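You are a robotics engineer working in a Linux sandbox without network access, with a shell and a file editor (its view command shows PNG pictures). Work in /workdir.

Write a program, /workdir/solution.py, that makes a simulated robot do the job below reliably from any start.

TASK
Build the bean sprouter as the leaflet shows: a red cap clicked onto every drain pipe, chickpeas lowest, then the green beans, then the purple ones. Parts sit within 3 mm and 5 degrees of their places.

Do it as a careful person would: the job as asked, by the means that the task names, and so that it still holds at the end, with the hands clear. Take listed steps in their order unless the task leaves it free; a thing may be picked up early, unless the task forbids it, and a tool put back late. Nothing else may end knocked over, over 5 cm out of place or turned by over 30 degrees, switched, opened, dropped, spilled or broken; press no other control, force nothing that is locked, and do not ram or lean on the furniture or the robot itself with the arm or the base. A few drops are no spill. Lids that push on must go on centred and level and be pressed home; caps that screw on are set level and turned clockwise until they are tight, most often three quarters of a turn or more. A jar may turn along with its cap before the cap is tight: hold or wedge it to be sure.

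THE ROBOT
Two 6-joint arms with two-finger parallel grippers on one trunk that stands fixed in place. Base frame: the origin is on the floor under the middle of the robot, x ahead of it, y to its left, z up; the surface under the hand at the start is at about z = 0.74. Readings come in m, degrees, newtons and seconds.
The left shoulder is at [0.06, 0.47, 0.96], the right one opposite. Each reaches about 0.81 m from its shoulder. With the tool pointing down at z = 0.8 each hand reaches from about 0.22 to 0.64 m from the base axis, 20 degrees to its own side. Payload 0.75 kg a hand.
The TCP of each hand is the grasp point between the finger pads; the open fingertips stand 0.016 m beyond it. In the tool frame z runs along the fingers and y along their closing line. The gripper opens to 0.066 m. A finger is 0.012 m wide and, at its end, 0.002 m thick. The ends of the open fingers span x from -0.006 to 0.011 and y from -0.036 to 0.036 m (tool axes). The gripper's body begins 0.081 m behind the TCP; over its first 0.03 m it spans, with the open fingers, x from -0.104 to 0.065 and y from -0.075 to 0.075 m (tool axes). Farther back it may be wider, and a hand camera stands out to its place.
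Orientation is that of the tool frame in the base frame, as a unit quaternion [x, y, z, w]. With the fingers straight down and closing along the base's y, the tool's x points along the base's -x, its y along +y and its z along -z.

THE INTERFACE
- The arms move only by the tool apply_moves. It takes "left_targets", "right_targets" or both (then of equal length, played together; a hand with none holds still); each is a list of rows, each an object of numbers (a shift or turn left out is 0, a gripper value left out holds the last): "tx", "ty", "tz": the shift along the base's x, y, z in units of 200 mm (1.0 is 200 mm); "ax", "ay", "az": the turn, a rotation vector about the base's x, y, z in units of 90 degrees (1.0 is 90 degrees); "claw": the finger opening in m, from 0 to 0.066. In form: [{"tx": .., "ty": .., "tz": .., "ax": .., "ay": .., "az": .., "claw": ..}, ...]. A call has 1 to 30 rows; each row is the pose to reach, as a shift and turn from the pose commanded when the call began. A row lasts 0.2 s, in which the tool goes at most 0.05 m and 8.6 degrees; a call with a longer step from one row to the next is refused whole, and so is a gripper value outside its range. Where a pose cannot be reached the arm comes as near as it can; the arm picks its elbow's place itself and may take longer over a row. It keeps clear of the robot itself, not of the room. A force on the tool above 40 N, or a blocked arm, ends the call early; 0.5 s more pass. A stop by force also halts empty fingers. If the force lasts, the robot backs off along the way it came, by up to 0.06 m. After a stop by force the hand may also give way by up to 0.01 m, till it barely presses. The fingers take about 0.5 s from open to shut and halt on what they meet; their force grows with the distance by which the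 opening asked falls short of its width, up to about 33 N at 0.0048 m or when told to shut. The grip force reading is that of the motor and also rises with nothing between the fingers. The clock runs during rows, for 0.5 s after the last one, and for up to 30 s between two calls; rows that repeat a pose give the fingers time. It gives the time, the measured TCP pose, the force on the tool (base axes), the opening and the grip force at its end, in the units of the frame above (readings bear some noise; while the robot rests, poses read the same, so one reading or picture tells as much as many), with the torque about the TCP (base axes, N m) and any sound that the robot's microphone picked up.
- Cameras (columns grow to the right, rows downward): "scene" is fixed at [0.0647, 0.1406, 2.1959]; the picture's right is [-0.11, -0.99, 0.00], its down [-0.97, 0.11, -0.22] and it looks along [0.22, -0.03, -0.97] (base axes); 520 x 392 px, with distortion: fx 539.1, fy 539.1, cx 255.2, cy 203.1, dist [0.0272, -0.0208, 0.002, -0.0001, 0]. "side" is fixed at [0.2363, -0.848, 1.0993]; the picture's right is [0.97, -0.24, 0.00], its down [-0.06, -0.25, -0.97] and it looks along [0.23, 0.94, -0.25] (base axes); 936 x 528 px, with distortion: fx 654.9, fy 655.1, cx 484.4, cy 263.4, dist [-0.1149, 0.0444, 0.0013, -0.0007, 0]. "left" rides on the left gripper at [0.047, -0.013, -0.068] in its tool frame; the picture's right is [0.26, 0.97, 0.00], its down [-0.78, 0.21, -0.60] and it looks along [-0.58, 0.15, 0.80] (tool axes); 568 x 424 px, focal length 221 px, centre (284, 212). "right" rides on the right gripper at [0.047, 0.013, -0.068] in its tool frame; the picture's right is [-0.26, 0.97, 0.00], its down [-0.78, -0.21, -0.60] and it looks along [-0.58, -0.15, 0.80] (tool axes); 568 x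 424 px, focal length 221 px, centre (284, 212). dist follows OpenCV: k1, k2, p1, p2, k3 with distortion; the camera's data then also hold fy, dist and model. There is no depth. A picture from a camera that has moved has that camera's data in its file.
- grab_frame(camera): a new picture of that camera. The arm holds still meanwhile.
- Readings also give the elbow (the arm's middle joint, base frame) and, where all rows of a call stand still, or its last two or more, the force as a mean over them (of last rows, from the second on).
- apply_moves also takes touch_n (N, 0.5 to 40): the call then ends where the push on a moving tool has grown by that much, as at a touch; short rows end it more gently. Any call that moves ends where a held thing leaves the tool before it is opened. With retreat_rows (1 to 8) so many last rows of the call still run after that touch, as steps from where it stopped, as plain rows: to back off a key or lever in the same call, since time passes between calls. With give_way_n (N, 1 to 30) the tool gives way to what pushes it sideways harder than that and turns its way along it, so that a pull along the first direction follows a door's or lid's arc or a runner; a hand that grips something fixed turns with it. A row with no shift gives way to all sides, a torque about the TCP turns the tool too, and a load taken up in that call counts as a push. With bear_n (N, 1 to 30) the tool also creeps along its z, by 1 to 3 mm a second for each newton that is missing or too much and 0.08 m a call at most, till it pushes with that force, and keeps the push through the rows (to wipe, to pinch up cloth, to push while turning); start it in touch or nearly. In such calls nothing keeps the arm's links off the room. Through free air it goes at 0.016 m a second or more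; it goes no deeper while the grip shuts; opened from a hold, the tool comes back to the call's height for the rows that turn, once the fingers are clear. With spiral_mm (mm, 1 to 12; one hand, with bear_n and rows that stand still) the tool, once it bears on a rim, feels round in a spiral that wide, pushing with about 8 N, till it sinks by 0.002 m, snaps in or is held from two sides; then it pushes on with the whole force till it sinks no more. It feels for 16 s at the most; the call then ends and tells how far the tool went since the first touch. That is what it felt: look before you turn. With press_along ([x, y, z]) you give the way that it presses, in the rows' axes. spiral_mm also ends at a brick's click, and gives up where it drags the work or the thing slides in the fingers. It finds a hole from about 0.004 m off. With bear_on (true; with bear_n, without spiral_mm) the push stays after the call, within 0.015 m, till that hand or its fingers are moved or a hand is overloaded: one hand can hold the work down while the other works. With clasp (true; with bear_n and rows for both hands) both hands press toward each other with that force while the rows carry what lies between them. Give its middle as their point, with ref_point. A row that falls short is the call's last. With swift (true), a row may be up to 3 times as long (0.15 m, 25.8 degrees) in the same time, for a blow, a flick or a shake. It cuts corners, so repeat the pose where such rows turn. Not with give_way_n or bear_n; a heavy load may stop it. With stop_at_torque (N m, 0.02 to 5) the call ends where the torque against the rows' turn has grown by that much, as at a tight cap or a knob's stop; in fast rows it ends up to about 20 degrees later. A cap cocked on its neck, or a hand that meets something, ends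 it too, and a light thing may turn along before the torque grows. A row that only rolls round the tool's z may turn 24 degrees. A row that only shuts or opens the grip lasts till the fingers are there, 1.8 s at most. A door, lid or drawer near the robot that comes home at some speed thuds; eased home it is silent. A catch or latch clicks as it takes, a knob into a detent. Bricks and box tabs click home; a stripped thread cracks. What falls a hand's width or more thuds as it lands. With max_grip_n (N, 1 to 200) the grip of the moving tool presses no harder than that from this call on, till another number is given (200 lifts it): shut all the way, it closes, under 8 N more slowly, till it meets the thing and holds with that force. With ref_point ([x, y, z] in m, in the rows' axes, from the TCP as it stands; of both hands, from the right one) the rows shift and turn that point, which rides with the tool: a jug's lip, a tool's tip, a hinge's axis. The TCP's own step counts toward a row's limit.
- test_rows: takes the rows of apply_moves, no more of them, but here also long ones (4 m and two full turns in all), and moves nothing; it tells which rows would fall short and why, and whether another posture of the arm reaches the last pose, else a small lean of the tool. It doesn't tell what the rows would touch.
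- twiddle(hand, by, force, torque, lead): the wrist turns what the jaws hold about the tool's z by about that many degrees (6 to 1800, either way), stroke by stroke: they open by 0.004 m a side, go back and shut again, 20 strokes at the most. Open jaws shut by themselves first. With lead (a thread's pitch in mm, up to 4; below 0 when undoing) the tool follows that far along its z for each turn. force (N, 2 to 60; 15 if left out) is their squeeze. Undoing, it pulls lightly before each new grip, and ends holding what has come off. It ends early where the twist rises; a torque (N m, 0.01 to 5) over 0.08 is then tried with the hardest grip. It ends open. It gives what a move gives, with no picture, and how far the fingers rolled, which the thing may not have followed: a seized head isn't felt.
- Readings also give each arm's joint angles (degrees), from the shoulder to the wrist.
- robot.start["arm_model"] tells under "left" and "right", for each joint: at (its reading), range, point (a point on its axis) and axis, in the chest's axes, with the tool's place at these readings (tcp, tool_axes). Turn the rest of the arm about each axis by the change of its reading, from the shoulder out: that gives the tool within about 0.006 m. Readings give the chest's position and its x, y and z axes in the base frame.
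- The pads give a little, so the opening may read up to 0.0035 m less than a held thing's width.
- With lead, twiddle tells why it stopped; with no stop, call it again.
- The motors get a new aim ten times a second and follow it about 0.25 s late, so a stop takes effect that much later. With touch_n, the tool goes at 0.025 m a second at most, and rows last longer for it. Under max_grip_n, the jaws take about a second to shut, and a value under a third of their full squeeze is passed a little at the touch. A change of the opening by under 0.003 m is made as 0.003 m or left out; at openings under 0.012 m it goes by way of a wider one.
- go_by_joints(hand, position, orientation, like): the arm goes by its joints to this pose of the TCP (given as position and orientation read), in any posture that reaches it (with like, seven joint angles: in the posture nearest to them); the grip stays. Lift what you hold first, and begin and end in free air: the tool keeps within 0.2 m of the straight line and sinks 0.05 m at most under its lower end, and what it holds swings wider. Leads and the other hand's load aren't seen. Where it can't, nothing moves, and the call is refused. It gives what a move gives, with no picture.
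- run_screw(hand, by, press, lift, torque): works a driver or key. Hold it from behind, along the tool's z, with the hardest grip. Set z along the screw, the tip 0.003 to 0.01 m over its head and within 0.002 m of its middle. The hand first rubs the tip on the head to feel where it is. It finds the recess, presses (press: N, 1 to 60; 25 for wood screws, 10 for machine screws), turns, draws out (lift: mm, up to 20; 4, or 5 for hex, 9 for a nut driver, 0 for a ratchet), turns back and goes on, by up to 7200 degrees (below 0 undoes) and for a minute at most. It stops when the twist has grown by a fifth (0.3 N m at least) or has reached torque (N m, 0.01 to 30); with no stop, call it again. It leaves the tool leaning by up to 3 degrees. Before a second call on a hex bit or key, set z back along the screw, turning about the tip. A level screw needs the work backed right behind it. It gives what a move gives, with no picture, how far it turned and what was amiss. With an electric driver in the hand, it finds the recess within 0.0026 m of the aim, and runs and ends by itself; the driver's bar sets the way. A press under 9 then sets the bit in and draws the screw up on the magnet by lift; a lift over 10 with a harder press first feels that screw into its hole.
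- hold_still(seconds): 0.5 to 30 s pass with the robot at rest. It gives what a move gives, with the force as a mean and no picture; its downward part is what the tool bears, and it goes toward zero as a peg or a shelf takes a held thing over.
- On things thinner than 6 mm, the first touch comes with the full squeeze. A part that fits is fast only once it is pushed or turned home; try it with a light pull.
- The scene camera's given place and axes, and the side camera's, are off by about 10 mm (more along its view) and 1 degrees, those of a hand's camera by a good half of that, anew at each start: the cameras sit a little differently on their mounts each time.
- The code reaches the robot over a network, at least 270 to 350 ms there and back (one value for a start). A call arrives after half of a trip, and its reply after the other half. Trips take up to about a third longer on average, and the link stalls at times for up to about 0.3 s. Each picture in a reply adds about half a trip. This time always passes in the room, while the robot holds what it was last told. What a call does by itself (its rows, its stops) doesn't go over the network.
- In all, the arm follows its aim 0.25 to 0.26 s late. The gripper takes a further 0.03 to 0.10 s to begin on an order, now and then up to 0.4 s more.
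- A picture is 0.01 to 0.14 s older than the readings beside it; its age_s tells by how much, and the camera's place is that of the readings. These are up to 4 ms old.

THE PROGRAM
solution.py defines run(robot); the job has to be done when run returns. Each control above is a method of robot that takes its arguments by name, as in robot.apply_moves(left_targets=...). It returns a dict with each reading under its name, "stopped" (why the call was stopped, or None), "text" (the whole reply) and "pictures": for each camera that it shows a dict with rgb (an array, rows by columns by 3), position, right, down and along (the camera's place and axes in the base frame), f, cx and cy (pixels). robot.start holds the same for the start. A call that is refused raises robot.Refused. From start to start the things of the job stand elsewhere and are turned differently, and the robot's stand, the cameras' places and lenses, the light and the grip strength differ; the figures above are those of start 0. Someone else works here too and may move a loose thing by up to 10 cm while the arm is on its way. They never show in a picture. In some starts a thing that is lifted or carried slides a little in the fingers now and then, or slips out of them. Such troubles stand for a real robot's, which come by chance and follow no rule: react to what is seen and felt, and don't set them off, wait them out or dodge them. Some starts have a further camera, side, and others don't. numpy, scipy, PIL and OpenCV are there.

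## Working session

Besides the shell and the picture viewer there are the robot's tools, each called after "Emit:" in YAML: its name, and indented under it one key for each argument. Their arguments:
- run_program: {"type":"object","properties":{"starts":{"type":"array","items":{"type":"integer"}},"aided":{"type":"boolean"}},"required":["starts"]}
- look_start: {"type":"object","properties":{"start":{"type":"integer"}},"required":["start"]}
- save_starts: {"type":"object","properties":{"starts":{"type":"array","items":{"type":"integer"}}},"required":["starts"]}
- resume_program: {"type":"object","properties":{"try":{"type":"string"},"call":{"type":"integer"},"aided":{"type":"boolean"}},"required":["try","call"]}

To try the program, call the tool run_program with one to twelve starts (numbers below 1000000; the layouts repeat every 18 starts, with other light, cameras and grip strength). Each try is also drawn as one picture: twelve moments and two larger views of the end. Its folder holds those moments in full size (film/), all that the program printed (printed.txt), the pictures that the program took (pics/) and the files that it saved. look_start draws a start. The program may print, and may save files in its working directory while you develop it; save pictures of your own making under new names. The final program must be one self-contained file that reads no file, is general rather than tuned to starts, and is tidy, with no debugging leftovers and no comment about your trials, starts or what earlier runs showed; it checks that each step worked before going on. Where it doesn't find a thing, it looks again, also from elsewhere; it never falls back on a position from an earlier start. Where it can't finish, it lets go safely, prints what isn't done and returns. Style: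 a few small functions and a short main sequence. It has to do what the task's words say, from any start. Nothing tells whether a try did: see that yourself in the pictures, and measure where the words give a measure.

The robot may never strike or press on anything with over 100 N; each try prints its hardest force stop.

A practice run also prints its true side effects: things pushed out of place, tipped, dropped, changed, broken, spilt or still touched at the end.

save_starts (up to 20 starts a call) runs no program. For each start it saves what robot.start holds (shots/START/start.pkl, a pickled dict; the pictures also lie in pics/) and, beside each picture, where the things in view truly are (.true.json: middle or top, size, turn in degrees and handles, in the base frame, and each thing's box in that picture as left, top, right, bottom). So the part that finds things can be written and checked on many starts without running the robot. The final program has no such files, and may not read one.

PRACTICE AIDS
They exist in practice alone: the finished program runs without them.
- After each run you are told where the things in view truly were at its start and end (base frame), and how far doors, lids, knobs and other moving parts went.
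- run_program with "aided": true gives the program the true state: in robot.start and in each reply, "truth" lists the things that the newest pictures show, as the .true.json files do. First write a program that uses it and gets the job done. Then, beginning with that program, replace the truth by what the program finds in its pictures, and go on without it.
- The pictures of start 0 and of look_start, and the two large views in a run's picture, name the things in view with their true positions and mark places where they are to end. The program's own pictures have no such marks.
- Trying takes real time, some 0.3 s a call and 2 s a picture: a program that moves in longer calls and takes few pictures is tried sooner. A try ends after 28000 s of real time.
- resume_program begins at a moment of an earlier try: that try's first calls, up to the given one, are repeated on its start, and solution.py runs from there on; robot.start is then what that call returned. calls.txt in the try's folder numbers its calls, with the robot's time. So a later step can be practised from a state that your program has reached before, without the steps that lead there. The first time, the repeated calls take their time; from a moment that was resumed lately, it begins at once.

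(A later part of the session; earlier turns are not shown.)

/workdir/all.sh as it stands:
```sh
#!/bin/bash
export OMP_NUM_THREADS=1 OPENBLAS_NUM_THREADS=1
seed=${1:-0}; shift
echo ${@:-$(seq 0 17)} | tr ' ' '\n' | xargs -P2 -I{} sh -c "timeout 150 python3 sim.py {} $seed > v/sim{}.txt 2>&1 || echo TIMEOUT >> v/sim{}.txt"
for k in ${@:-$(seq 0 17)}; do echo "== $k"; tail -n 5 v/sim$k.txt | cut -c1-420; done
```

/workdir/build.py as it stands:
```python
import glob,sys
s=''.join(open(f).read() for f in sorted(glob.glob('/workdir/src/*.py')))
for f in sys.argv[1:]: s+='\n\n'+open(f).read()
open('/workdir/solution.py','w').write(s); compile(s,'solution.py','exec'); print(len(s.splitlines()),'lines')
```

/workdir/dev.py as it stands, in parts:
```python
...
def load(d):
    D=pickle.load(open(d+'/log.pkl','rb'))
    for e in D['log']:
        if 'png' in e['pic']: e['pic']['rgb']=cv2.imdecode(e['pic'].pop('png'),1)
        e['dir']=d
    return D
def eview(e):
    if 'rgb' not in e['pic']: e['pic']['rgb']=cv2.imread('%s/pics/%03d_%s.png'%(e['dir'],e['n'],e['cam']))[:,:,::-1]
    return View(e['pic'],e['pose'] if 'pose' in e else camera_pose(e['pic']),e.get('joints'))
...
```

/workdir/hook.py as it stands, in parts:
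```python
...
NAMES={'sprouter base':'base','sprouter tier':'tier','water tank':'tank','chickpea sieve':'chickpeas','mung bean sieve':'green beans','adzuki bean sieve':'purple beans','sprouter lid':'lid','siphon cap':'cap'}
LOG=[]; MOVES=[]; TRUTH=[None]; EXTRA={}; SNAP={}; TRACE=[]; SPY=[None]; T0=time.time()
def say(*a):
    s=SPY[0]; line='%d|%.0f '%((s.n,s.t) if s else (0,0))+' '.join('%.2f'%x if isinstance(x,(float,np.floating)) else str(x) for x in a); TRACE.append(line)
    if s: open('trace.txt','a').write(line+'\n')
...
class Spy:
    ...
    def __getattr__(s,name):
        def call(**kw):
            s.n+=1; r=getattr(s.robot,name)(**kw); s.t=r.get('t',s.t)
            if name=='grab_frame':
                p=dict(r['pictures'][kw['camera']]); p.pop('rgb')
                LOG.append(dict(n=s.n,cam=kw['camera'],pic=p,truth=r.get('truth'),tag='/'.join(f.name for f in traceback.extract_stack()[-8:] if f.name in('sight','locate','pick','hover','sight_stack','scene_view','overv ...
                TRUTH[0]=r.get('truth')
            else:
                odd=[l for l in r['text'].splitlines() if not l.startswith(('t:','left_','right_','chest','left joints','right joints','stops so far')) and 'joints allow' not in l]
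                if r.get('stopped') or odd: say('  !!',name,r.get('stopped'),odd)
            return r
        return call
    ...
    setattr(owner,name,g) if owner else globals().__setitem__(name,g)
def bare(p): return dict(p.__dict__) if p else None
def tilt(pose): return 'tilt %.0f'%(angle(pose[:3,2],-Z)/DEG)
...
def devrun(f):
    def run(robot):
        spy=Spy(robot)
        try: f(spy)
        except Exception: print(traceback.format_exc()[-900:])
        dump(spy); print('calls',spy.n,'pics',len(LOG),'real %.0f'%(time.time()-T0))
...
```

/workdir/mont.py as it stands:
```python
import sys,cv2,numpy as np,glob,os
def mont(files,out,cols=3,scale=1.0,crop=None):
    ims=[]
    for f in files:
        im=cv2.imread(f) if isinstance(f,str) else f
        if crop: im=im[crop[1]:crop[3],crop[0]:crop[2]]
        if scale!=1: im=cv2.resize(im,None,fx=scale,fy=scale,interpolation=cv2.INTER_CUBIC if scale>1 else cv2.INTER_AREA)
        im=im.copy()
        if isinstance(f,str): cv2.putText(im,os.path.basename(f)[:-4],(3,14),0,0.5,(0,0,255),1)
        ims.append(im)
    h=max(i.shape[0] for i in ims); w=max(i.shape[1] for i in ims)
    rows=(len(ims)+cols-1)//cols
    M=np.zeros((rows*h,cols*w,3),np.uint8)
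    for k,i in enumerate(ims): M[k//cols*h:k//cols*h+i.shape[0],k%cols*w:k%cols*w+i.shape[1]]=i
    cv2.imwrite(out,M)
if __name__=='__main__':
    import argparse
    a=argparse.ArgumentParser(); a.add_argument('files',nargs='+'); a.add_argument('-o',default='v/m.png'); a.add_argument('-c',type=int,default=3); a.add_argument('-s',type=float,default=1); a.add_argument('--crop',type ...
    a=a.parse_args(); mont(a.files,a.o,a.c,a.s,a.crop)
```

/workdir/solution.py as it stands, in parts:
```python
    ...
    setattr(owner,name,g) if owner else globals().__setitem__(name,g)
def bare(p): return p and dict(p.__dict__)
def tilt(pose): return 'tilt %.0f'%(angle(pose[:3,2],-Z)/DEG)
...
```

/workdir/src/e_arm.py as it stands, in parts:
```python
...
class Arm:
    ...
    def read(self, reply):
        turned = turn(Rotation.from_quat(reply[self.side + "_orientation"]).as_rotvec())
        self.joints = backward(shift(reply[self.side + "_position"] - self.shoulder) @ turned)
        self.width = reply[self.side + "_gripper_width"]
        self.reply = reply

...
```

```bash
cd /workdir; python3 - <<'E'
def sub(f,a,b):
    s=open(f).read(); assert s.count(a)==1,(f,a,s.count(a)); open(f,'w').write(s.replace(a,b))
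sub('hook.py',"def bare(p): return p and dict(p.__dict__)","def bare(p): return dict(p.__dict__) if p else None")
E
grep -n "LOG\[-1\].update\|EXTRA\[" hook.py | cut -c1-250; ls runs/014_start0; cut -c1-330 runs/014_start0/trace.txt
```

```text
47:wrap('look',lambda v,b,t,s:LOG[-1].update(joints=v.joints,pose=v.pose,held=bare(s.held),tool=s.pose),None,Arm)
53:    EXTRA['cal']=dict(spotted=spotted,places=places,S={a.side:s for a,s in S.items()})
56:def refitted(r,b,t,arm,bench,p,w): LOG[-1].update(guess=b,fit=bare(p),ok=r,within=w,levels=bench.levels(p.middle),below=bare(bench.stack and bench.bowl)); say('  refit',arm.side,r,vs(p),'moved',(p.foot-b['foot'])/MM,rel(bench,p) if bench.stack and
60:wrap('sight_stack',lambda r,b,t,arm,bench,seat:(LOG[-1].update(guess=b,fit=bare(bench.bowl)),say('  stack',vs(bench.bowl),'moved',(bench.bowl.foot-b['foot'])/MM)),lambda arm,bench,seat:bare(bench.bowl))
calls.txt
film
film.png
log.pkl
pics
printed.txt
solution.py
trace.txt
5|12  sight left (0, 0) base [485.  70. 755.] lean 4.4 q 0.73 err [ 3.6  8.3 -7.2] tilt 0 [-12.9  22.8  -7.7] cpu 0.99
7|17  sight left (0, 25) tank [414. 259. 776.] lean 1.0 q 0.77 err [ 14.6 -11.6   1.7] tilt 0 [-1.2  1.1  1.7] cpu 1.27
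9|23  sight left (-80, 0) purple beans [ 422. -117.  765.] lean 2.3 q 0.77 err [10.1 -9.1 -1.1] tilt 0 [-5.6  0.8 -1.1] cpu 1.05
12|32  sight left (80, 0) base [488.  50. 763.] lean 1.1 q 0.79 err [  6.5 -11.6   0.6] tilt 0 [ 2.9 -5.2 -0.9] cpu 0.93
14|36  sight left (40, 30) tank [411. 266. 774.] lean 0.8 q 0.77 err [12.3 -5.3  0.5] tilt 0 [0.  0.4 0.2] cpu 1.26
16|42  sight left (-40, 30) purple beans [ 424. -117.  765.] lean 0.6 q 0.78 err [12.3 -9.2 -1. ] tilt 0 [-1.1 -2.5  0.3] cpu 1.02
19|50  sight left (130, 15) base [489.  56. 763.] lean 0.7 q 0.66 err [ 8.3 -6.1  1.3] tilt 0 [-0.6 -2.4 -0.2] cpu 0.79
22|60  sight left (-130, 15) tank [409. 266. 775.] lean 0.9 q 0.76 err [ 9.6 -5.4  1. ] tilt 0 [ 0.3 -0.8  0.4] cpu 1.25
24|66  sight left (0, -20) purple beans [ 425. -114.  764.] lean 1.0 q 0.77 err [12.6 -5.9 -2.4] tilt 0 [ 0.6 -0.2 -0.7] cpu 0.67
26|69  sight left (0, 0) base [491.  58. 763.] lean 0.5 q 0.79 err [ 9.8 -3.7  1.3] tilt 0 [0.5 0.  0. ] cpu 0.86
28|74  sight left (60, 15) tank [408. 266. 775.] lean 0.3 q 0.78 err [ 9.3 -4.7  1. ] tilt 0 [-0.4  0.2  0. ] cpu 1.25
31|82  sight left (-60, 15) purple beans [ 423. -113.  764.] lean 0.2 q 0.81 err [11.2 -4.9 -1.8] tilt 0 [-0.5  0.8  0.1] cpu 1.00
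31|82  adjust cpu 0.11 [(array([ 0.5, -0.1, -0.1, -1.4,  0.1,  0.3,  0. ,  0.2, -0.8, -1.5, -0.2, -0.1,  0.6, -0.4, -0.1]), array([0.3, 0.3, 0.4, 0.7, 0.5]))] [-0.2  0.3 -0.6 -0.4 -0.3 -0. ]
35|93  sight right (0, 0) lid [ 429. -295.  770.] lean 2.0 q 0.72 err [-1.8 -8.2 -0.3] tilt 0 [-11.3  -5.2  -0.3] cpu 0.89
37|98  sight right (0, 25) base [492.  58. 762.] lean 0.7 q 0.69 err [11.3 -4.  -0.4] tilt 0 [ 2.4  0.4 -1.7] cpu 0.90
39|103  sight right (-80, 0) purple beans [ 419. -113.  764.] lean 0.9 q 0.78 err [ 7.3 -5.2 -2. ] tilt 0 [-4.3 -0.4 -0. ] cpu 1.13
41|109  sight right (80, 0) lid [ 438. -290.  770.] lean 0.4 q 0.69 err [ 7.5 -2.8  0.4] tilt 0 [-0.8 -0.7  0.2] cpu 0.70
43|113  sight right (40, 30) base [488.  60. 764.] lean 0.3 q 0.70 err [ 7.2 -2.3  1.7] tilt 0 [-0.6  0.8  0.5] cpu 0.93
45|119  sight right (-40, 30) purple beans [ 424. -112.  763.] lean 1.3 q 0.71 err [11.7 -3.7 -2.8] tilt 0 [ 1.6  0.6 -0.7] cpu 1.16
48|127  sight right (130, 15) lid [ 436. -290.  771.] lean 0.3 q 0.72 err [ 5.2 -2.7  0.9] tilt 0 [-1.4  0.1  0.2] cpu 0.94
51|137  sight right (-130, 15) base [490.  60. 763.] lean 1.4 q 0.71 err [ 8.8 -1.8  1.3] tilt 0 [1.6 1.5 0.2] cpu 0.84
54|145  sight right (0, -20) purple beans [ 422. -110.  763.] lean 0.5 q 0.78 err [ 9.7 -2.2 -2.5] tilt 0 [ 0.1  2.  -0.2] cpu 1.10
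56|150  sight right (0, 0) lid [ 439. -290.  771.] lean 0.2 q 0.77 err [ 8.  -3.   0.6] tilt 0 [-0.3  0.1 -0.6] cpu 0.95
58|155  sight right (60, 15) base [489.  59. 762.] lean 0.3 q 0.71 err [ 7.8 -2.9 -0. ] tilt 0 [-0.1 -0.2 -0.9] cpu 0.72
60|161  sight right (-60, 15) purple beans [ 422. -112.  763.] lean 1.0 q 0.74 err [10.2 -4.5 -2.7] tilt 0 [ 0.6 -0.6 -0.3] cpu 1.14
60|161  adjust cpu 0.26 [(array([ 0.5, -0.1, -0.1, -1.4,  0. ,  0.3,  0. ,  0.2, -0.8, -1.5, -0.1, -0. ,  0.7, -0.1, -0. ]), array([0.3, 0.3, 0.4, 0.6, 0.5])), (array([ 0.1,  0.1,  0. , -0.1, -0.9,  0.1, -0.1,  0.5, -0.1,  0.5, -0. , -0. ,  0. , -0.4,  0.3]), array([0.7, 0.6, 0.4, 0.8, 0.7]))] [-0.2  0.3 -0.8 -0.4 -0.3  0. ]
60|161 STEP base
65|177   refit left True base [489.  59. 762.] lean 0.6 q 0.71 err [ 8.4 -2.9  0.3] tilt 0 moved [ 4.7 -0.9 -0.2]  cpu 0.75
65|177   plan base 0.08 left tilt 1
67|180   refit left True base [490.  60. 763.] lean 1.0 q 0.68 err [ 8.8 -2.1  0.8] tilt 0 moved [0.3 1.2 0.4]  cpu 0.27
68|183    settle 0 [-0.5 -0.3 -1.6] [-0.   0.  -0.2]
69|186    settle 0 [-0.3 -0.4  0.8] [ 0.   0.2 -0. ]
70|187    grip 0.00 8.40
72|190   held base [491.  63. 804.] lean 2.2 q 0.66 err [ 8.5 -2.3  0.8] tilt 2 shift [3.9 2.6 0.1] [-0.3 -0.1  0. ] w 8.40
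75|196   held base [341.  39. 779.] lean 0.5 q 0.66 err [ 9.  -1.1 -0.9] tilt 1 shift [ 0.  -0.1  0.1] [-0.1  0.1  0. ] w 8.40
76|198   hover tilt 0  est []
78|201    settle 2 [-0.4 -0.4  0.4] [-0.1 -0.2 -0.2]
80|205    grip 27.01 27.30
81|207   release (array([340.8,  39.6, 740.5]), [], 'F', [0.4, -1.4, -5.2])
83|209   refit left True base [340.  38. 762.] lean 1.6 q 0.76 err [ 9.2 -3.2 -0.3] tilt 0 moved [-0.  -1.5 -1.3]  cpu 0.20
83|209 DONE base real 321
83|209 STEP tier
83|209 PRINT  "solution.py", line 1394, in snap
    arms=[{k:(bare(v) if k=='held' else [(w.free,w.focal,w.centre) for w in v] if k=='views' else v) for k,v in a.__dict__.items() if k not in('robot','reply')} for a in bench.arms])); dump(bench.robot)
                                                                                                                                                                                         ~~~~^^^^^^^^^^^^^
  File "solution.py", line 1405, in dump
    def dump(spy): pickle.dump(dict(log=LOG,moves=MOVES,start={k:v for k,v in spy.start.items() if k!='pictures'},extra=EXTRA,snap=SNAP),open('log.pkl','wb'))
                   ~~~~~~~~~~~^^^^^^^^^^^^^^^^^^^^^^^^^^^^^^^^^^^^^^^^^^^^^^^^^^^^^^^^^^^^^^^^^^^^^^^^^^^^^^^^^^^^^^^^^^^^^^^^^^^^^^^^^^^^^^^^^^^^^^^^^^^^^^^^
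_pickle.PicklingError: Can't pickle <class '<run_path>.Part'>: import of module '<run_path>' failed
```

```bash
cd /workdir; grep -v ' sight ' runs/014_start12/trace.txt | cut -c1-330; for s in 7 8; do grep -v ' sight ' runs/014_start$s/trace.txt | cut -c1-330 | head -20; done
```

```text
30|82  adjust cpu 0.10 [(array([ 0.5, -0.1,  0.1, -1.7, -0.2,  0.4,  0.2,  0.8,  2.1,  0.1,  0.4,  0.3, -0. ,  0.4,  0.1]), array([0.2, 0.2, 0.2, 0.3, 0.4]))] [-0.2  0.2  0.6 -0.3 -0.4  0. ]
58|159  adjust cpu 0.19 [(array([ 0.6, -0.1,  0. , -1.7, -0.2,  0.4,  0.2,  0.9,  2.1,  0.1,  0.3,  0.2, -0.2,  0.3,  0.1]), array([0.2, 0.2, 0.2, 0.3, 0.4])), (array([-0.1,  0.1,  0.1,  0.3, -0.1,  0.6,  0.3,  0.5, -1.6,  0.7,  0.7,  0.7,  0.2,  0.1,  0.4]), array([0.4, 0.3, 0.4, 0.6, 0.5]))] [-0.1  0.1  0.5 -0.3 -0.4  0.3]
58|159 STEP base
63|175   refit right True base [499. -45. 763.] lean 0.6 q 0.71 err [2.4 0.  0.8] tilt 0 moved [-0.7  2.3  0.3]  cpu 0.94
63|175   plan base 0.11 right tilt 10
65|180   refit right True base [498. -45. 763.] lean 0.9 q 0.68 err [1.  0.1 0.7] tilt 0 moved [-1.5  0.1 -0.1]  cpu 0.20
67|184    settle 1 [-1.7 -0.8 -1.2] [0.1 0.1 0.2]
69|188    settle 1 [-0.1 -0.2 -1.2] [ 0.1 -0.1  0.2]
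70|190    grip 0.00 9.00
72|192   held base [492. -47. 804.] lean 3.9 q 0.61 err [0.9 0.3 0.9] tilt 3 shift [3.  1.2 0.1] [ 0.5  1.4 -0.1] w 9.00
73|195   !! apply_moves stopped in row 5 (right hand): the arm was blocked; the commanded pose is now the measured one ['stopped in row 5 (right hand): the arm was blocked; the commanded pose is now the measured one']
73|195 PRINT base: the right arm was stopped: stopped in row 5 (right hand): the arm was blocked; the commanded pose is now the measured one
77|202   held base [325. -51. 793.] lean 5.0 q 0.65 err [0.7 0.3 2.6] tilt 6 shift [-0.2  0.1 -2.6] [ 4.6 -0.1 -0.6] w 9.00
78|205   hover tilt 5  est []
80|209    grip 27.13 27.00
81|211   release (array([329.6, -52.4, 743.9]), [], 'F', [-1.5, 1.2, -1.5])
86|222   refit right True base [332. -52. 764.] lean 1.4 q 0.71 err [ 3.3 -0.4  1.6] tilt 0 moved [-5.5 -0.4  1.1]  cpu 0.74
86|222   plan base 0.08 right tilt 1
88|226   refit right True base [331. -53. 763.] lean 1.3 q 0.72 err [ 2.1 -1.1  1.5] tilt 0 moved [-1.1 -0.7 -0.1]  cpu 0.24
89|229    settle 0 [ 0.3 -0.6  0.7] [-0. -0.  0.]
91|232    settle 1 [ 0.1 -0.8 -1.7] [-0.2  0.1  0.2]
92|235    grip 0.00 8.20
94|237   held base [324. -62. 811.] lean 2.6 q 0.63 err [ 1.5 -0.8  1.7] tilt 1 shift [ 6.9  0.7 -0.9] [ 0.1 -0.3  0. ] w 8.30
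97|243   held base [331. -11. 779.] lean 0.4 q 0.64 err [ 0.3 -0.5  2. ] tilt 2 shift [0.1 0.1 0.1] [ 0.1  0.2 -0. ] w 8.30
98|246   hover tilt 0  est []
100|249    settle 2 [-0.1 -0.6  0.6] [0. 0. 0.]
102|252    grip 27.02 27.20
103|255   release (array([331.5,  -9.5, 742.6]), [], 'F', [-1.3, -2.0, -3.3])
105|258   refit right True base [334.  -9. 763.] lean 1.2 q 0.77 err [3.  0.  1.4] tilt 0 moved [ 2.1  0.3 -1.7]  cpu 0.26
105|258 DONE base real 401
105|258 STEP tier
105|258 PRINT  "solution.py", line 1394, in snap
    arms=[{k:(bare(v) if k=='held' else [(w.free,w.focal,w.centre) for w in v] if k=='views' else v) for k,v in a.__dict__.items() if k not in('robot','reply')} for a in bench.arms])); dump(bench.robot)
                                                                                                                                                                                         ~~~~^^^^^^^^^^^^^
  File "solution.py", line 1405, in dump
    def dump(spy): pickle.dump(dict(log=LOG,moves=MOVES,start={k:v for k,v in spy.start.items() if k!='pictures'},extra=EXTRA,snap=SNAP),open('log.pkl','wb'))
                   ~~~~~~~~~~~^^^^^^^^^^^^^^^^^^^^^^^^^^^^^^^^^^^^^^^^^^^^^^^^^^^^^^^^^^^^^^^^^^^^^^^^^^^^^^^^^^^^^^^^^^^^^^^^^^^^^^^^^^^^^^^^^^^^^^^^^^^^^^^^
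_pickle.PicklingError: Can't pickle <class '<run_path>.Part'>: import of module '<run_path>' failed

31|85  adjust cpu 0.15 [(array([ 0.2,  0.2, -0.2, -0.2,  1.2,  0.7, -0.1,  0. ,  0.4, -0.3, -0. ,  0.2,  0.5, -0.4, -0.1]), array([0.5, 0.8, 1.6, 0.6, 0.7]))] [ 0.1  0.3 -0.6 -0.2  0.2 -0.1]
59|161  adjust cpu 0.15 [(array([ 0.2,  0.2, -0.3, -0.2,  1.2,  0.7, -0.1,  0. ,  0.4, -0.4, -0.1,  0.1,  0.7, -0.3, -0. ]), array([0.5, 0.8, 1.6, 0.7, 0.6])), (array([ 0. ,  0.2, -0.1,  0.2, -0.3, -1. ,  0.1,  0.2, -0. ,  1.4,  0.7,  0.2, -0.1, -0.3,  0.3]), array([0.8, 0.6, 0.4, 0.5, 0.5]))] [-0.   0.5 -1.1 -0.   0.2 -0.3]
59|161 STEP base
64|176   refit left True base [475.  68. 763.] lean 1.0 q 0.65 err [ 1.3 -1.4  0.5] tilt 0 moved [ 5.  -2.2  0. ]  cpu 0.73
64|176   plan base 0.08 left tilt 1
66|179   refit left True base [475.  68. 762.] lean 0.4 q 0.65 err [ 1.3 -0.8  0.2] tilt 0 moved [ 0.2  0.5 -0.3]  cpu 0.26
68|183    settle 1 [ 0.7 -1.4  1.1] [-0.2 -0.  -0.1]
70|187    settle 1 [ 0.1 -0.1  0.7] [ 0.   0.1 -0. ]
71|189    grip 0.00 7.20
73|192   held base [473.  74. 804.] lean 2.2 q 0.61 err [ 0.6 -0.8 -0.5] tilt 2 shift [1.6 2.  1. ] [-0.2 -0.2  0. ] w 7.20
76|198   held base [326.  35. 780.] lean 0.6 q 0.59 err [ 1.5 -3.2  0.6] tilt 1 shift [-0.1 -0.2  0. ] [ 0.4  0.5 -0. ] w 7.20
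77|200   hover tilt 0  est []
80|205    settle 3 [-0.2  0.4 -0.4] [0.1 0.  0.2]
82|209    grip 27.00 27.40
83|211   release (array([325.1,  34.9, 741.4]), [], 'F', [0.4, -0.3, -3.4])
85|213   refit left True base [325.  34. 763.] lean 1.1 q 0.70 err [ 1.2 -3.6  0.7] tilt 0 moved [ 0.5 -0.3 -1.1]  cpu 0.26
85|213 DONE base real 332
85|213 STEP tier
85|213 PRINT  "solution.py", line 1394, in snap
    arms=[{k:(bare(v) if k=='held' else [(w.free,w.focal,w.centre) for w in v] if k=='views' else v) for k,v in a.__dict__.items() if k not in('robot','reply')} for a in bench.arms])); dump(bench.robot)
31|84  adjust cpu 0.12 [(array([-0. , -0.1,  0. , -0.6, -0.7,  0.3, -0.2,  0.1, -1.7,  0.1,  0.1,  0.2, -0.3,  0.2,  0.2]), array([0.3, 0.3, 0.6, 0.6, 0.6]))] [ 0.1 -0.   0.   0.1  0.3  0. ]
61|166  adjust cpu 0.19 [(array([ 0. , -0. ,  0. , -0.6, -0.7,  0.3, -0.1,  0.2, -1.7,  0.1,  0.1,  0.1, -0.3,  0.3,  0.2]), array([0.3, 0.3, 0.6, 0.5, 0.6])), (array([-0.4, -0. ,  0.2,  0.9,  0.2, -0.1,  0.1, -0. ,  0.2,  0.3,  0.7,  0.5,  0. , -0.1,  0.4]), array([0.5, 0.7, 0.7, 0.6, 0.7]))] [ 0.1 -0.1  0.1  0.2  0.3  0. ]
61|166 STEP base
66|182   refit left True base [486.  62. 762.] lean 0.9 q 0.66 err [ 0.6 -1.1 -0.1] tilt 0 moved [ 1.   1.7 -0.6]  cpu 0.71
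66|182   plan base 0.09 left tilt 1
68|187   refit left True base [485.  62. 763.] lean 0.6 q 0.64 err [ 0.1 -0.9  0.9] tilt 0 moved [-0.9  0.6  1. ]  cpu 0.26
69|190    settle 0 [ 0.6 -0.4  0.9] [-0.  -0.2  0.1]
70|192    settle 0 [-0.7 -0.3 -0.7] [-0.   0.2  0.1]
71|194    grip 0.00 9.10
73|197   held base [484.  68. 798.] lean 3.2 q 0.65 err [-0.1 -1.1  0.4] tilt 3 shift [4.  1.6 5.3] [-0.4  0.5  0. ] w 7.90
76|202   held base [381.  39. 778.] lean 0.2 q 0.68 err [0.1 0.5 0. ] tilt 1 shift [0.1 0.1 0.2] [-0. -0.  0.] w 7.90
77|205   hover tilt 1  est []
78|207    settle 1 [-0.4  0.3 -0.3] [ 0.1  0.1 -0. ]
80|210    grip 27.04 26.90
81|213   release (array([380.2,  40.5, 740.5]), [], 'F', [0.7, -0.1, -2.1])
83|215   refit left True base [380.  39. 762.] lean 1.2 q 0.68 err [ 0.5 -0.5  0.4] tilt 0 moved [ 0.6 -0.8 -0.6]  cpu 0.27
83|215 DONE base real 320
83|215 STEP tier
83|215 PRINT  "solution.py", line 1394, in snap
    arms=[{k:(bare(v) if k=='held' else [(w.free,w.focal,w.centre) for w in v] if k=='views' else v) for k,v in a.__dict__.items() if k not in('robot','reply')} for a in bench.arms])); dump(bench.robot)
```

```bash
cd /workdir; sed -n '72,75p' runs/014_start12/calls.txt | cut -c1-1500; ls runs/014_start12/film runs/014_start12/pics | tr '\n' ' '
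```

```text
72 192.5 s grab_frame
73 194.7 s apply_moves
74 196.9 s apply_moves
75 200.0 s apply_moves
runs/014_start12/film: 00_0s.png 01_22s.png 02_39s.png 03_65s.png 04_87s.png 05_108s.png 06_126s.png 07_159s.png 08_180s.png 09_211s.png 10_229s.png 11_258s.png  runs/014_start12/pics: 000_left.json 000_left.png 000_right.json 000_right.png 000_scene.json 000_scene.png 000_side.json 000_side.png 003_scene.json 003_scene.png 006_left.json 006_left.png 008_left.json 008_left.png 011_left.json 011_left.png 014_left.json 014_left.png 016_left.json 016_left.png 019_left.json 019_left.png 023_left.json 023_left.png 027_left.json 027_left.png 030_left.json 030_left.png 032_left.json 032_left.png 035_left.json 035_left.png 039_left.json 039_left.png 045_right.json 045_right.png 047_right.json 047_right.png 050_right.json 050_right.png 053_right.json 053_right.png 055_right.json 055_right.png 058_right.json 058_right.png 062_right.json 062_right.png 066_right.json 066_right.png 068_right.json 068_right.png 071_right.json 071_right.png 073_right.json 073_right.png 076_right.json 076_right.png 080_scene.json 080_scene.png 082_right.json 082_right.png 085_right.json 085_right.png 093_right.json 093_right.png 099_right.json 099_right.png 107_scene.json 107_scene.png 109_right.json 109_right.png 111_right.json 111_right.png 118_right.json 118_right.png 122_right.json 122_right.png 131_right.json 131_right.png 
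```

View /workdir/runs/014_start12/film.png

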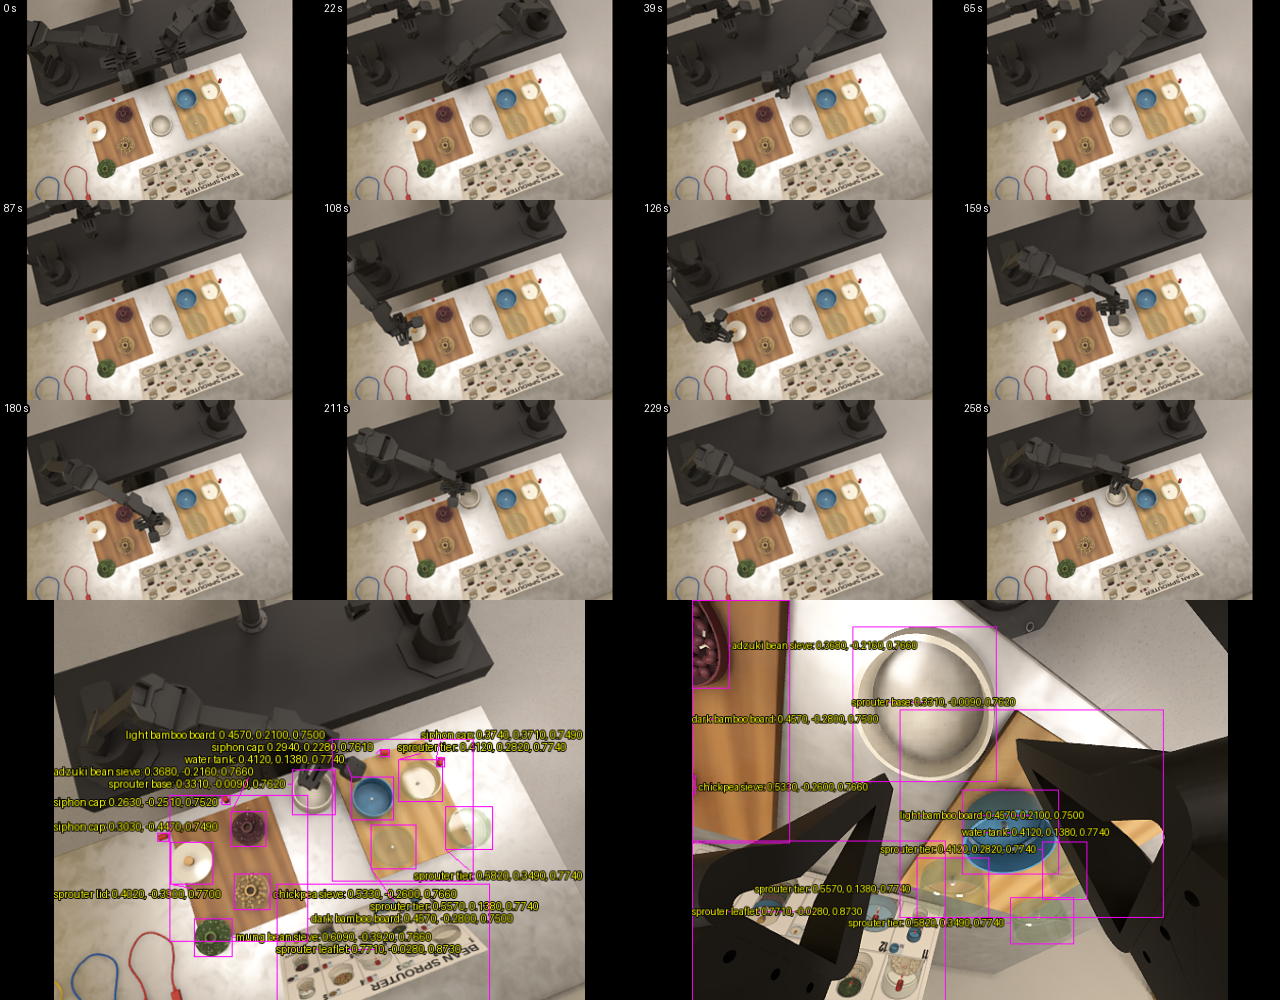

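```bash
cd /workdir; export OMP_NUM_THREADS=1 OPENBLAS_NUM_THREADS=1; python3 - <<'E'
def sub(f,a,b):
    s=open(f).read(); assert s.count(a)==1,(f,a,s.count(a)); open(f,'w').write(s.replace(a,b))
sub('hook.py',"""                if r.get('stopped') or odd: say('  !!',name,r.get('stopped'),odd)
""","""                if r.get('stopped') or odd: say('  !!',name,r.get('stopped'),[l for l in odd if l!=r.get('stopped')])
                CALLS.append(dict(n=s.n,name=name,kw=kw,r={k:v for k,v in r.items() if k not in('pictures','text','truth')},stack=[f.name for f in traceback.extract_stack()[-16:] if f.name!='g']))
""")
sub('hook.py',"LOG=[]; MOVES=[];","LOG=[]; CALLS=[]; MOVES=[];")
sub('hook.py',"dict(log=LOG,moves=MOVES,","dict(log=LOG,calls=CALLS,moves=MOVES,")
sub('hook.py',"traceback.format_exc()[-900:]","traceback.format_exc()[-500:]")
sub('dev.py',"""    for e in D['log']:
        if 'png' in e['pic']: e['pic']['rgb']=cv2.imdecode(e['pic'].pop('png'),1)
        e['dir']=d
""","""    files=sorted((f for f in glob.glob(d+'/pics/*.png') if not f.split('/')[-1].startswith('000_')),key=lambda f:int(f.split('/')[-1].split('_')[0]))[-len(D['log']):]
    for e,f in zip(D['log'],files+[None]*999):
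        if 'png' in e['pic']: e['pic']['rgb']=cv2.imdecode(e['pic'].pop('png'),1)
        e['dir']=d; e['file']=f
""")
sub('dev.py',"cv2.imread('%s/pics/%03d_%s.png'%(e['dir'],e['n'],e['cam']))","cv2.imread(e['file'])")
E
python3 build.py hook.py; mkdir -p bg && cp -r src sim.py dev.py hook.py mont.py bg/ ; (nice ./all.sh 0 > v/all0.txt 2>&1 &)
```

```text
1416 lines
```

Emit:
run_program:
  starts: [0,7,8,12]
  aided: true

```text
start 0: the program ran to its end; ended at 1215 s after 617 calls; force stops 0; side effects: none; picture: runs/015_start0/film.png
truly, at the start (base frame, m): sprouter base middle [0.481, 0.062, 0.762], turned -106.0 degrees; sprouter tier middle [0.608, 0.437, 0.774], turned -146.0 degrees; chickpea sieve middle [0.557, -0.108, 0.766], turned -90.0 degrees; sprouter tier middle [0.543, 0.249, 0.774], turned -99.0 degrees; mung bean sieve middle [0.599, -0.272, 0.766], turned -14.0 degrees; sprouter tier middle [0.422, 0.414, 0.774], turned -99.0 degrees; adzuki bean sieve middle [0.412, -0.108, 0.766], turned -90.0 degrees; water tank middle [0.399, 0.271, 0.774], turned -99.0 degrees; sprouter lid middle [0.431, -0.287, 0.77], turned -4.0 degrees; siphon cap middle [0.311, 0.32, 0.761], turned -179.0 degrees; siphon cap middle [0.299, 0.262, 0.761], turned -117.0 degrees; siphon cap middle [0.337, -0.159, 0.761], turned -139.0 degrees; siphon cap middle [0.258, -0.159, 0.749], turned 179.0 degrees; dark bamboo board middle [0.457, -0.18, 0.75], turned -90.0 degrees; light bamboo board middle [0.455, 0.335, 0.75], turned -99.0 degrees
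truly, at the end (base frame, m): sprouter base middle [0.323, 0.051, 0.762], turned -123.0 degrees; sprouter tier middle [0.608, 0.437, 0.774], turned -146.0 degrees; chickpea sieve middle [0.519, 0.259, 0.766], turned 158.0 degrees; sprouter tier middle [0.322, 0.051, 0.801], turned -123.0 degrees; mung bean sieve middle [0.599, -0.272, 0.766], turned -14.0 degrees; sprouter tier middle [0.422, 0.414, 0.774], turned -99.0 degrees; adzuki bean sieve middle [0.412, -0.108, 0.766], turned -90.0 degrees; water tank middle [0.399, 0.272, 0.774], turned -99.0 degrees; sprouter lid middle [0.431, -0.287, 0.77], turned -4.0 degrees; siphon cap middle [0.311, 0.316, 0.761], turned -86.0 degrees; siphon cap middle [0.322, 0.051, 0.795], turned 89.0 degrees; siphon cap middle [0.339, -0.162, 0.761], turned -62.0 degrees; siphon cap middle [0.258, -0.159, 0.749], turned 179.0 degrees; light bamboo board middle [0.455, 0.336, 0.75], turned -99.0 degrees; sprouter leaflet middle [0.774, 0.079, 0.873], turned -90.0 degrees
chickpeas: the stack is not where it was
chickpeas: the stack is not where it was
chickpeas: the stack is not where it was
chickpeas: the stack is not where it was
chickpeas: the stack is not where it was
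chickpeas: the chickpeas has moved
Stopped, as the chickpeas could not be put in. Not done: chickpeas, tier, cap, green beans, tier, cap, purple beans, tank, cap, lid.
calls 617 pics 157 real 2326

start 7: the program ran to its end; ended at 1155 s after 524 calls; force stops 0; side effects: none; picture: runs/015_start7/film.png
truly, at the start (base frame, m): sprouter base middle [0.474, 0.069, 0.762], turned -98.0 degrees; sprouter tier middle [0.565, 0.474, 0.771], turned 5.0 degrees; chickpea sieve middle [0.541, -0.145, 0.766], turned -93.0 degrees; sprouter tier middle [0.557, 0.238, 0.774], turned -90.0 degrees; mung bean sieve middle [0.543, -0.256, 0.766], turned -90.0 degrees; sprouter tier middle [0.424, 0.472, 0.771], turned -8.0 degrees; adzuki bean sieve middle [0.369, -0.125, 0.766], turned -90.0 degrees; water tank middle [0.396, 0.215, 0.774], turned 89.0 degrees; sprouter lid middle [0.398, -0.256, 0.77], turned -90.0 degrees; siphon cap middle [0.382, 0.308, 0.761], turned 49.0 degrees; siphon cap middle [0.413, 0.354, 0.761], turned 85.0 degrees; siphon cap middle [0.295, -0.22, 0.761], turned 98.0 degrees; siphon cap middle [0.3, -0.302, 0.761], turned -47.0 degrees; light bamboo board middle [0.457, 0.31, 0.75], turned -90.0 degrees; dark bamboo board middle [0.444, -0.184, 0.75], turned -90.0 degrees
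truly, at the end (base frame, m): sprouter base middle [0.326, 0.036, 0.762], turned -125.0 degrees; sprouter tier middle [0.565, 0.474, 0.771], turned 5.0 degrees; chickpea sieve middle [0.325, 0.038, 0.797], turned -19.0 degrees; sprouter tier middle [0.325, 0.038, 0.801], turned -124.0 degrees; mung bean sieve middle [0.543, -0.256, 0.766], turned -90.0 degrees; sprouter tier middle [0.424, 0.472, 0.771], turned -8.0 degrees; adzuki bean sieve middle [0.369, -0.125, 0.766], turned -90.0 degrees; water tank middle [0.396, 0.215, 0.774], turned 89.0 degrees; sprouter lid middle [0.398, -0.256, 0.77], turned -90.0 degrees; siphon cap middle [0.325, 0.038, 0.795], turned 103.0 degrees; siphon cap middle [0.41, 0.357, 0.761], turned 135.0 degrees; siphon cap middle [0.298, -0.218, 0.761], turned 32.0 degrees; siphon cap middle [0.304, -0.3, 0.761], turned 18.0 degrees; dark bamboo board middle [0.444, -0.184, 0.75], turned -90.0 degrees; red lead middle [0.606, -0.46, 0.743]; red plug middle [0.715, -0.422, 0.747], turned -90.0 degrees
chickpeas: the fingers do not get down to the chickpeas
chickpeas: no chickpeas is to be found
chickpeas: no chickpeas is to be found
chickpeas: no chickpeas is to be found
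chickpeas: no chickpeas is to be found
chickpeas: no chickpeas is to be found
Stopped, as the chickpeas could not be put in. Not done: chickpeas, tier, cap, green beans, tier, cap, purple beans, tank, cap, lid.
calls 524 pics 172 real 1975

start 8: the program ran to its end; ended at 1066 s after 462 calls; force stops 1, the hardest at 42 N; side effects: none; picture: runs/015_start8/film.png
truly, at the start (base frame, m): sprouter base middle [0.485, 0.063, 0.762], turned 78.0 degrees; sprouter tier middle [0.607, 0.382, 0.774], turned -90.0 degrees; chickpea sieve middle [0.607, -0.108, 0.766], turned -90.0 degrees; sprouter tier middle [0.607, 0.238, 0.774], turned -90.0 degrees; mung bean sieve middle [0.658, -0.295, 0.766], turned -47.0 degrees; sprouter tier middle [0.439, 0.446, 0.774], turned -144.0 degrees; adzuki bean sieve middle [0.462, -0.108, 0.766], turned -90.0 degrees; water tank middle [0.456, 0.278, 0.774], turned 104.0 degrees; sprouter lid middle [0.476, -0.255, 0.77], turned -137.0 degrees; siphon cap middle [0.581, 0.471, 0.749], turned -2.0 degrees; siphon cap middle [0.362, 0.23, 0.764], turned -90.0 degrees; siphon cap middle [0.349, -0.128, 0.761], turned -124.0 degrees; siphon cap middle [0.342, -0.277, 0.761], turned 118.0 degrees; dark bamboo board middle [0.507, -0.18, 0.75], turned -90.0 degrees; light bamboo board middle [0.507, 0.31, 0.75], turned -90.0 degrees
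truly, at the end (base frame, m): sprouter base middle [0.369, 0.043, 0.762], turned 73.0 degrees; sprouter tier middle [0.607, 0.382, 0.774], turned -90.0 degrees; chickpea sieve middle [0.607, -0.108, 0.766], turned -90.0 degrees; sprouter tier middle [0.369, 0.045, 0.801], turned -109.0 degrees; mung bean sieve middle [0.658, -0.295, 0.766], turned -47.0 degrees; sprouter tier middle [0.439, 0.446, 0.774], turned -144.0 degrees; adzuki bean sieve middle [0.462, -0.108, 0.766], turned -90.0 degrees; water tank middle [0.456, 0.278, 0.774], turned 104.0 degrees; sprouter lid middle [0.476, -0.255, 0.77], turned -137.0 degrees; siphon cap middle [0.389, 0.035, 0.792], turned -124.0 degrees; siphon cap middle [0.369, 0.045, 0.795], turned -168.0 degrees; siphon cap middle [0.368, -0.179, 0.764], turned -153.0 degrees; siphon cap middle [0.349, 0.035, 0.792], turned 112.0 degrees; dark bamboo board middle [0.507, -0.18, 0.75], turned -90.0 degrees; red lead middle [0.656, -0.46, 0.743]
cap: the cap has moved
cap: the cap has moved
cap: the cap does not sit in its place
cap: the cap is not where it was set down
cap: the cap has moved
cap: the cap is not in the hand
Stopped, as the cap could not be put in. Not done: cap, chickpeas, tier, cap, green beans, tier, cap, purple beans, tank, cap, lid.
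calls 462 pics 122 real 2078

start 12: the program ran to its end; ended at 1003 s after 478 calls; force stops 0; side effects: none; picture: runs/015_start12/film.png
truly, at the start (base frame, m): sprouter base middle [0.497, -0.045, 0.762], turned 101.0 degrees; sprouter tier middle [0.582, 0.349, 0.774], turned 6.0 degrees; chickpea sieve middle [0.533, -0.26, 0.766], turned 178.0 degrees; sprouter tier middle [0.557, 0.138, 0.774], turned -90.0 degrees; mung bean sieve middle [0.609, -0.392, 0.766], turned -157.0 degrees; sprouter tier middle [0.412, 0.282, 0.774], turned -90.0 degrees; adzuki bean sieve middle [0.368, -0.216, 0.766], turned 88.0 degrees; water tank middle [0.412, 0.138, 0.774], turned -90.0 degrees; sprouter lid middle [0.402, -0.39, 0.77], turned 166.0 degrees; siphon cap middle [0.374, 0.371, 0.749], turned -41.0 degrees; siphon cap middle [0.294, 0.228, 0.761], turned 64.0 degrees; siphon cap middle [0.263, -0.251, 0.752], turned 175.0 degrees; siphon cap middle [0.303, -0.447, 0.749], turned -4.0 degrees; light bamboo board middle [0.457, 0.21, 0.75], turned -90.0 degrees; dark bamboo board middle [0.457, -0.28, 0.75], turned -90.0 degrees
truly, at the end (base frame, m): sprouter base middle [0.329, -0.01, 0.762], turned 122.0 degrees; sprouter tier middle [0.582, 0.349, 0.774], turned 6.0 degrees; chickpea sieve middle [0.327, -0.011, 0.797], turned -157.0 degrees; sprouter tier middle [0.557, 0.138, 0.774], turned -90.0 degrees; mung bean sieve middle [0.609, -0.392, 0.766], turned -157.0 degrees; sprouter tier middle [0.328, -0.011, 0.801], turned -156.0 degrees; adzuki bean sieve middle [0.368, -0.216, 0.766], turned 89.0 degrees; water tank middle [0.412, 0.138, 0.774], turned -90.0 degrees; sprouter lid middle [0.402, -0.39, 0.77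], turned 166.0 degrees; siphon cap middle [0.374, 0.371, 0.749], turned -41.0 degrees; siphon cap middle [0.328, -0.011, 0.795], turned 178.0 degrees; siphon cap middle [0.263, -0.251, 0.752], turned 175.0 degrees; siphon cap middle [0.303, -0.447, 0.749], turned -4.0 degrees; dark bamboo board middle [0.457, -0.28, 0.75], turned -90.0 degrees; red lead middle [0.606, -0.56, 0.743]; blue lead middle [0.606, -0.71, 0.743]
base: the right arm was stopped: stopped in row 4 (right hand): the arm was blocked; the commanded pose is now the measured one
chickpeas: the stack is not where it was
chickpeas: the stack is not where it was
chickpeas: the stack is not where it was
chickpeas: the chickpeas does not sit in its place
chickpeas: no chickpeas is to be found
chickpeas: no chickpeas is to be found
Stopped, as the chickpeas could not be put in. Not done: chickpeas, tier, cap, green beans, tier, cap, purple beans, tank, cap, lid.
calls 478 pics 144 real 1768
```

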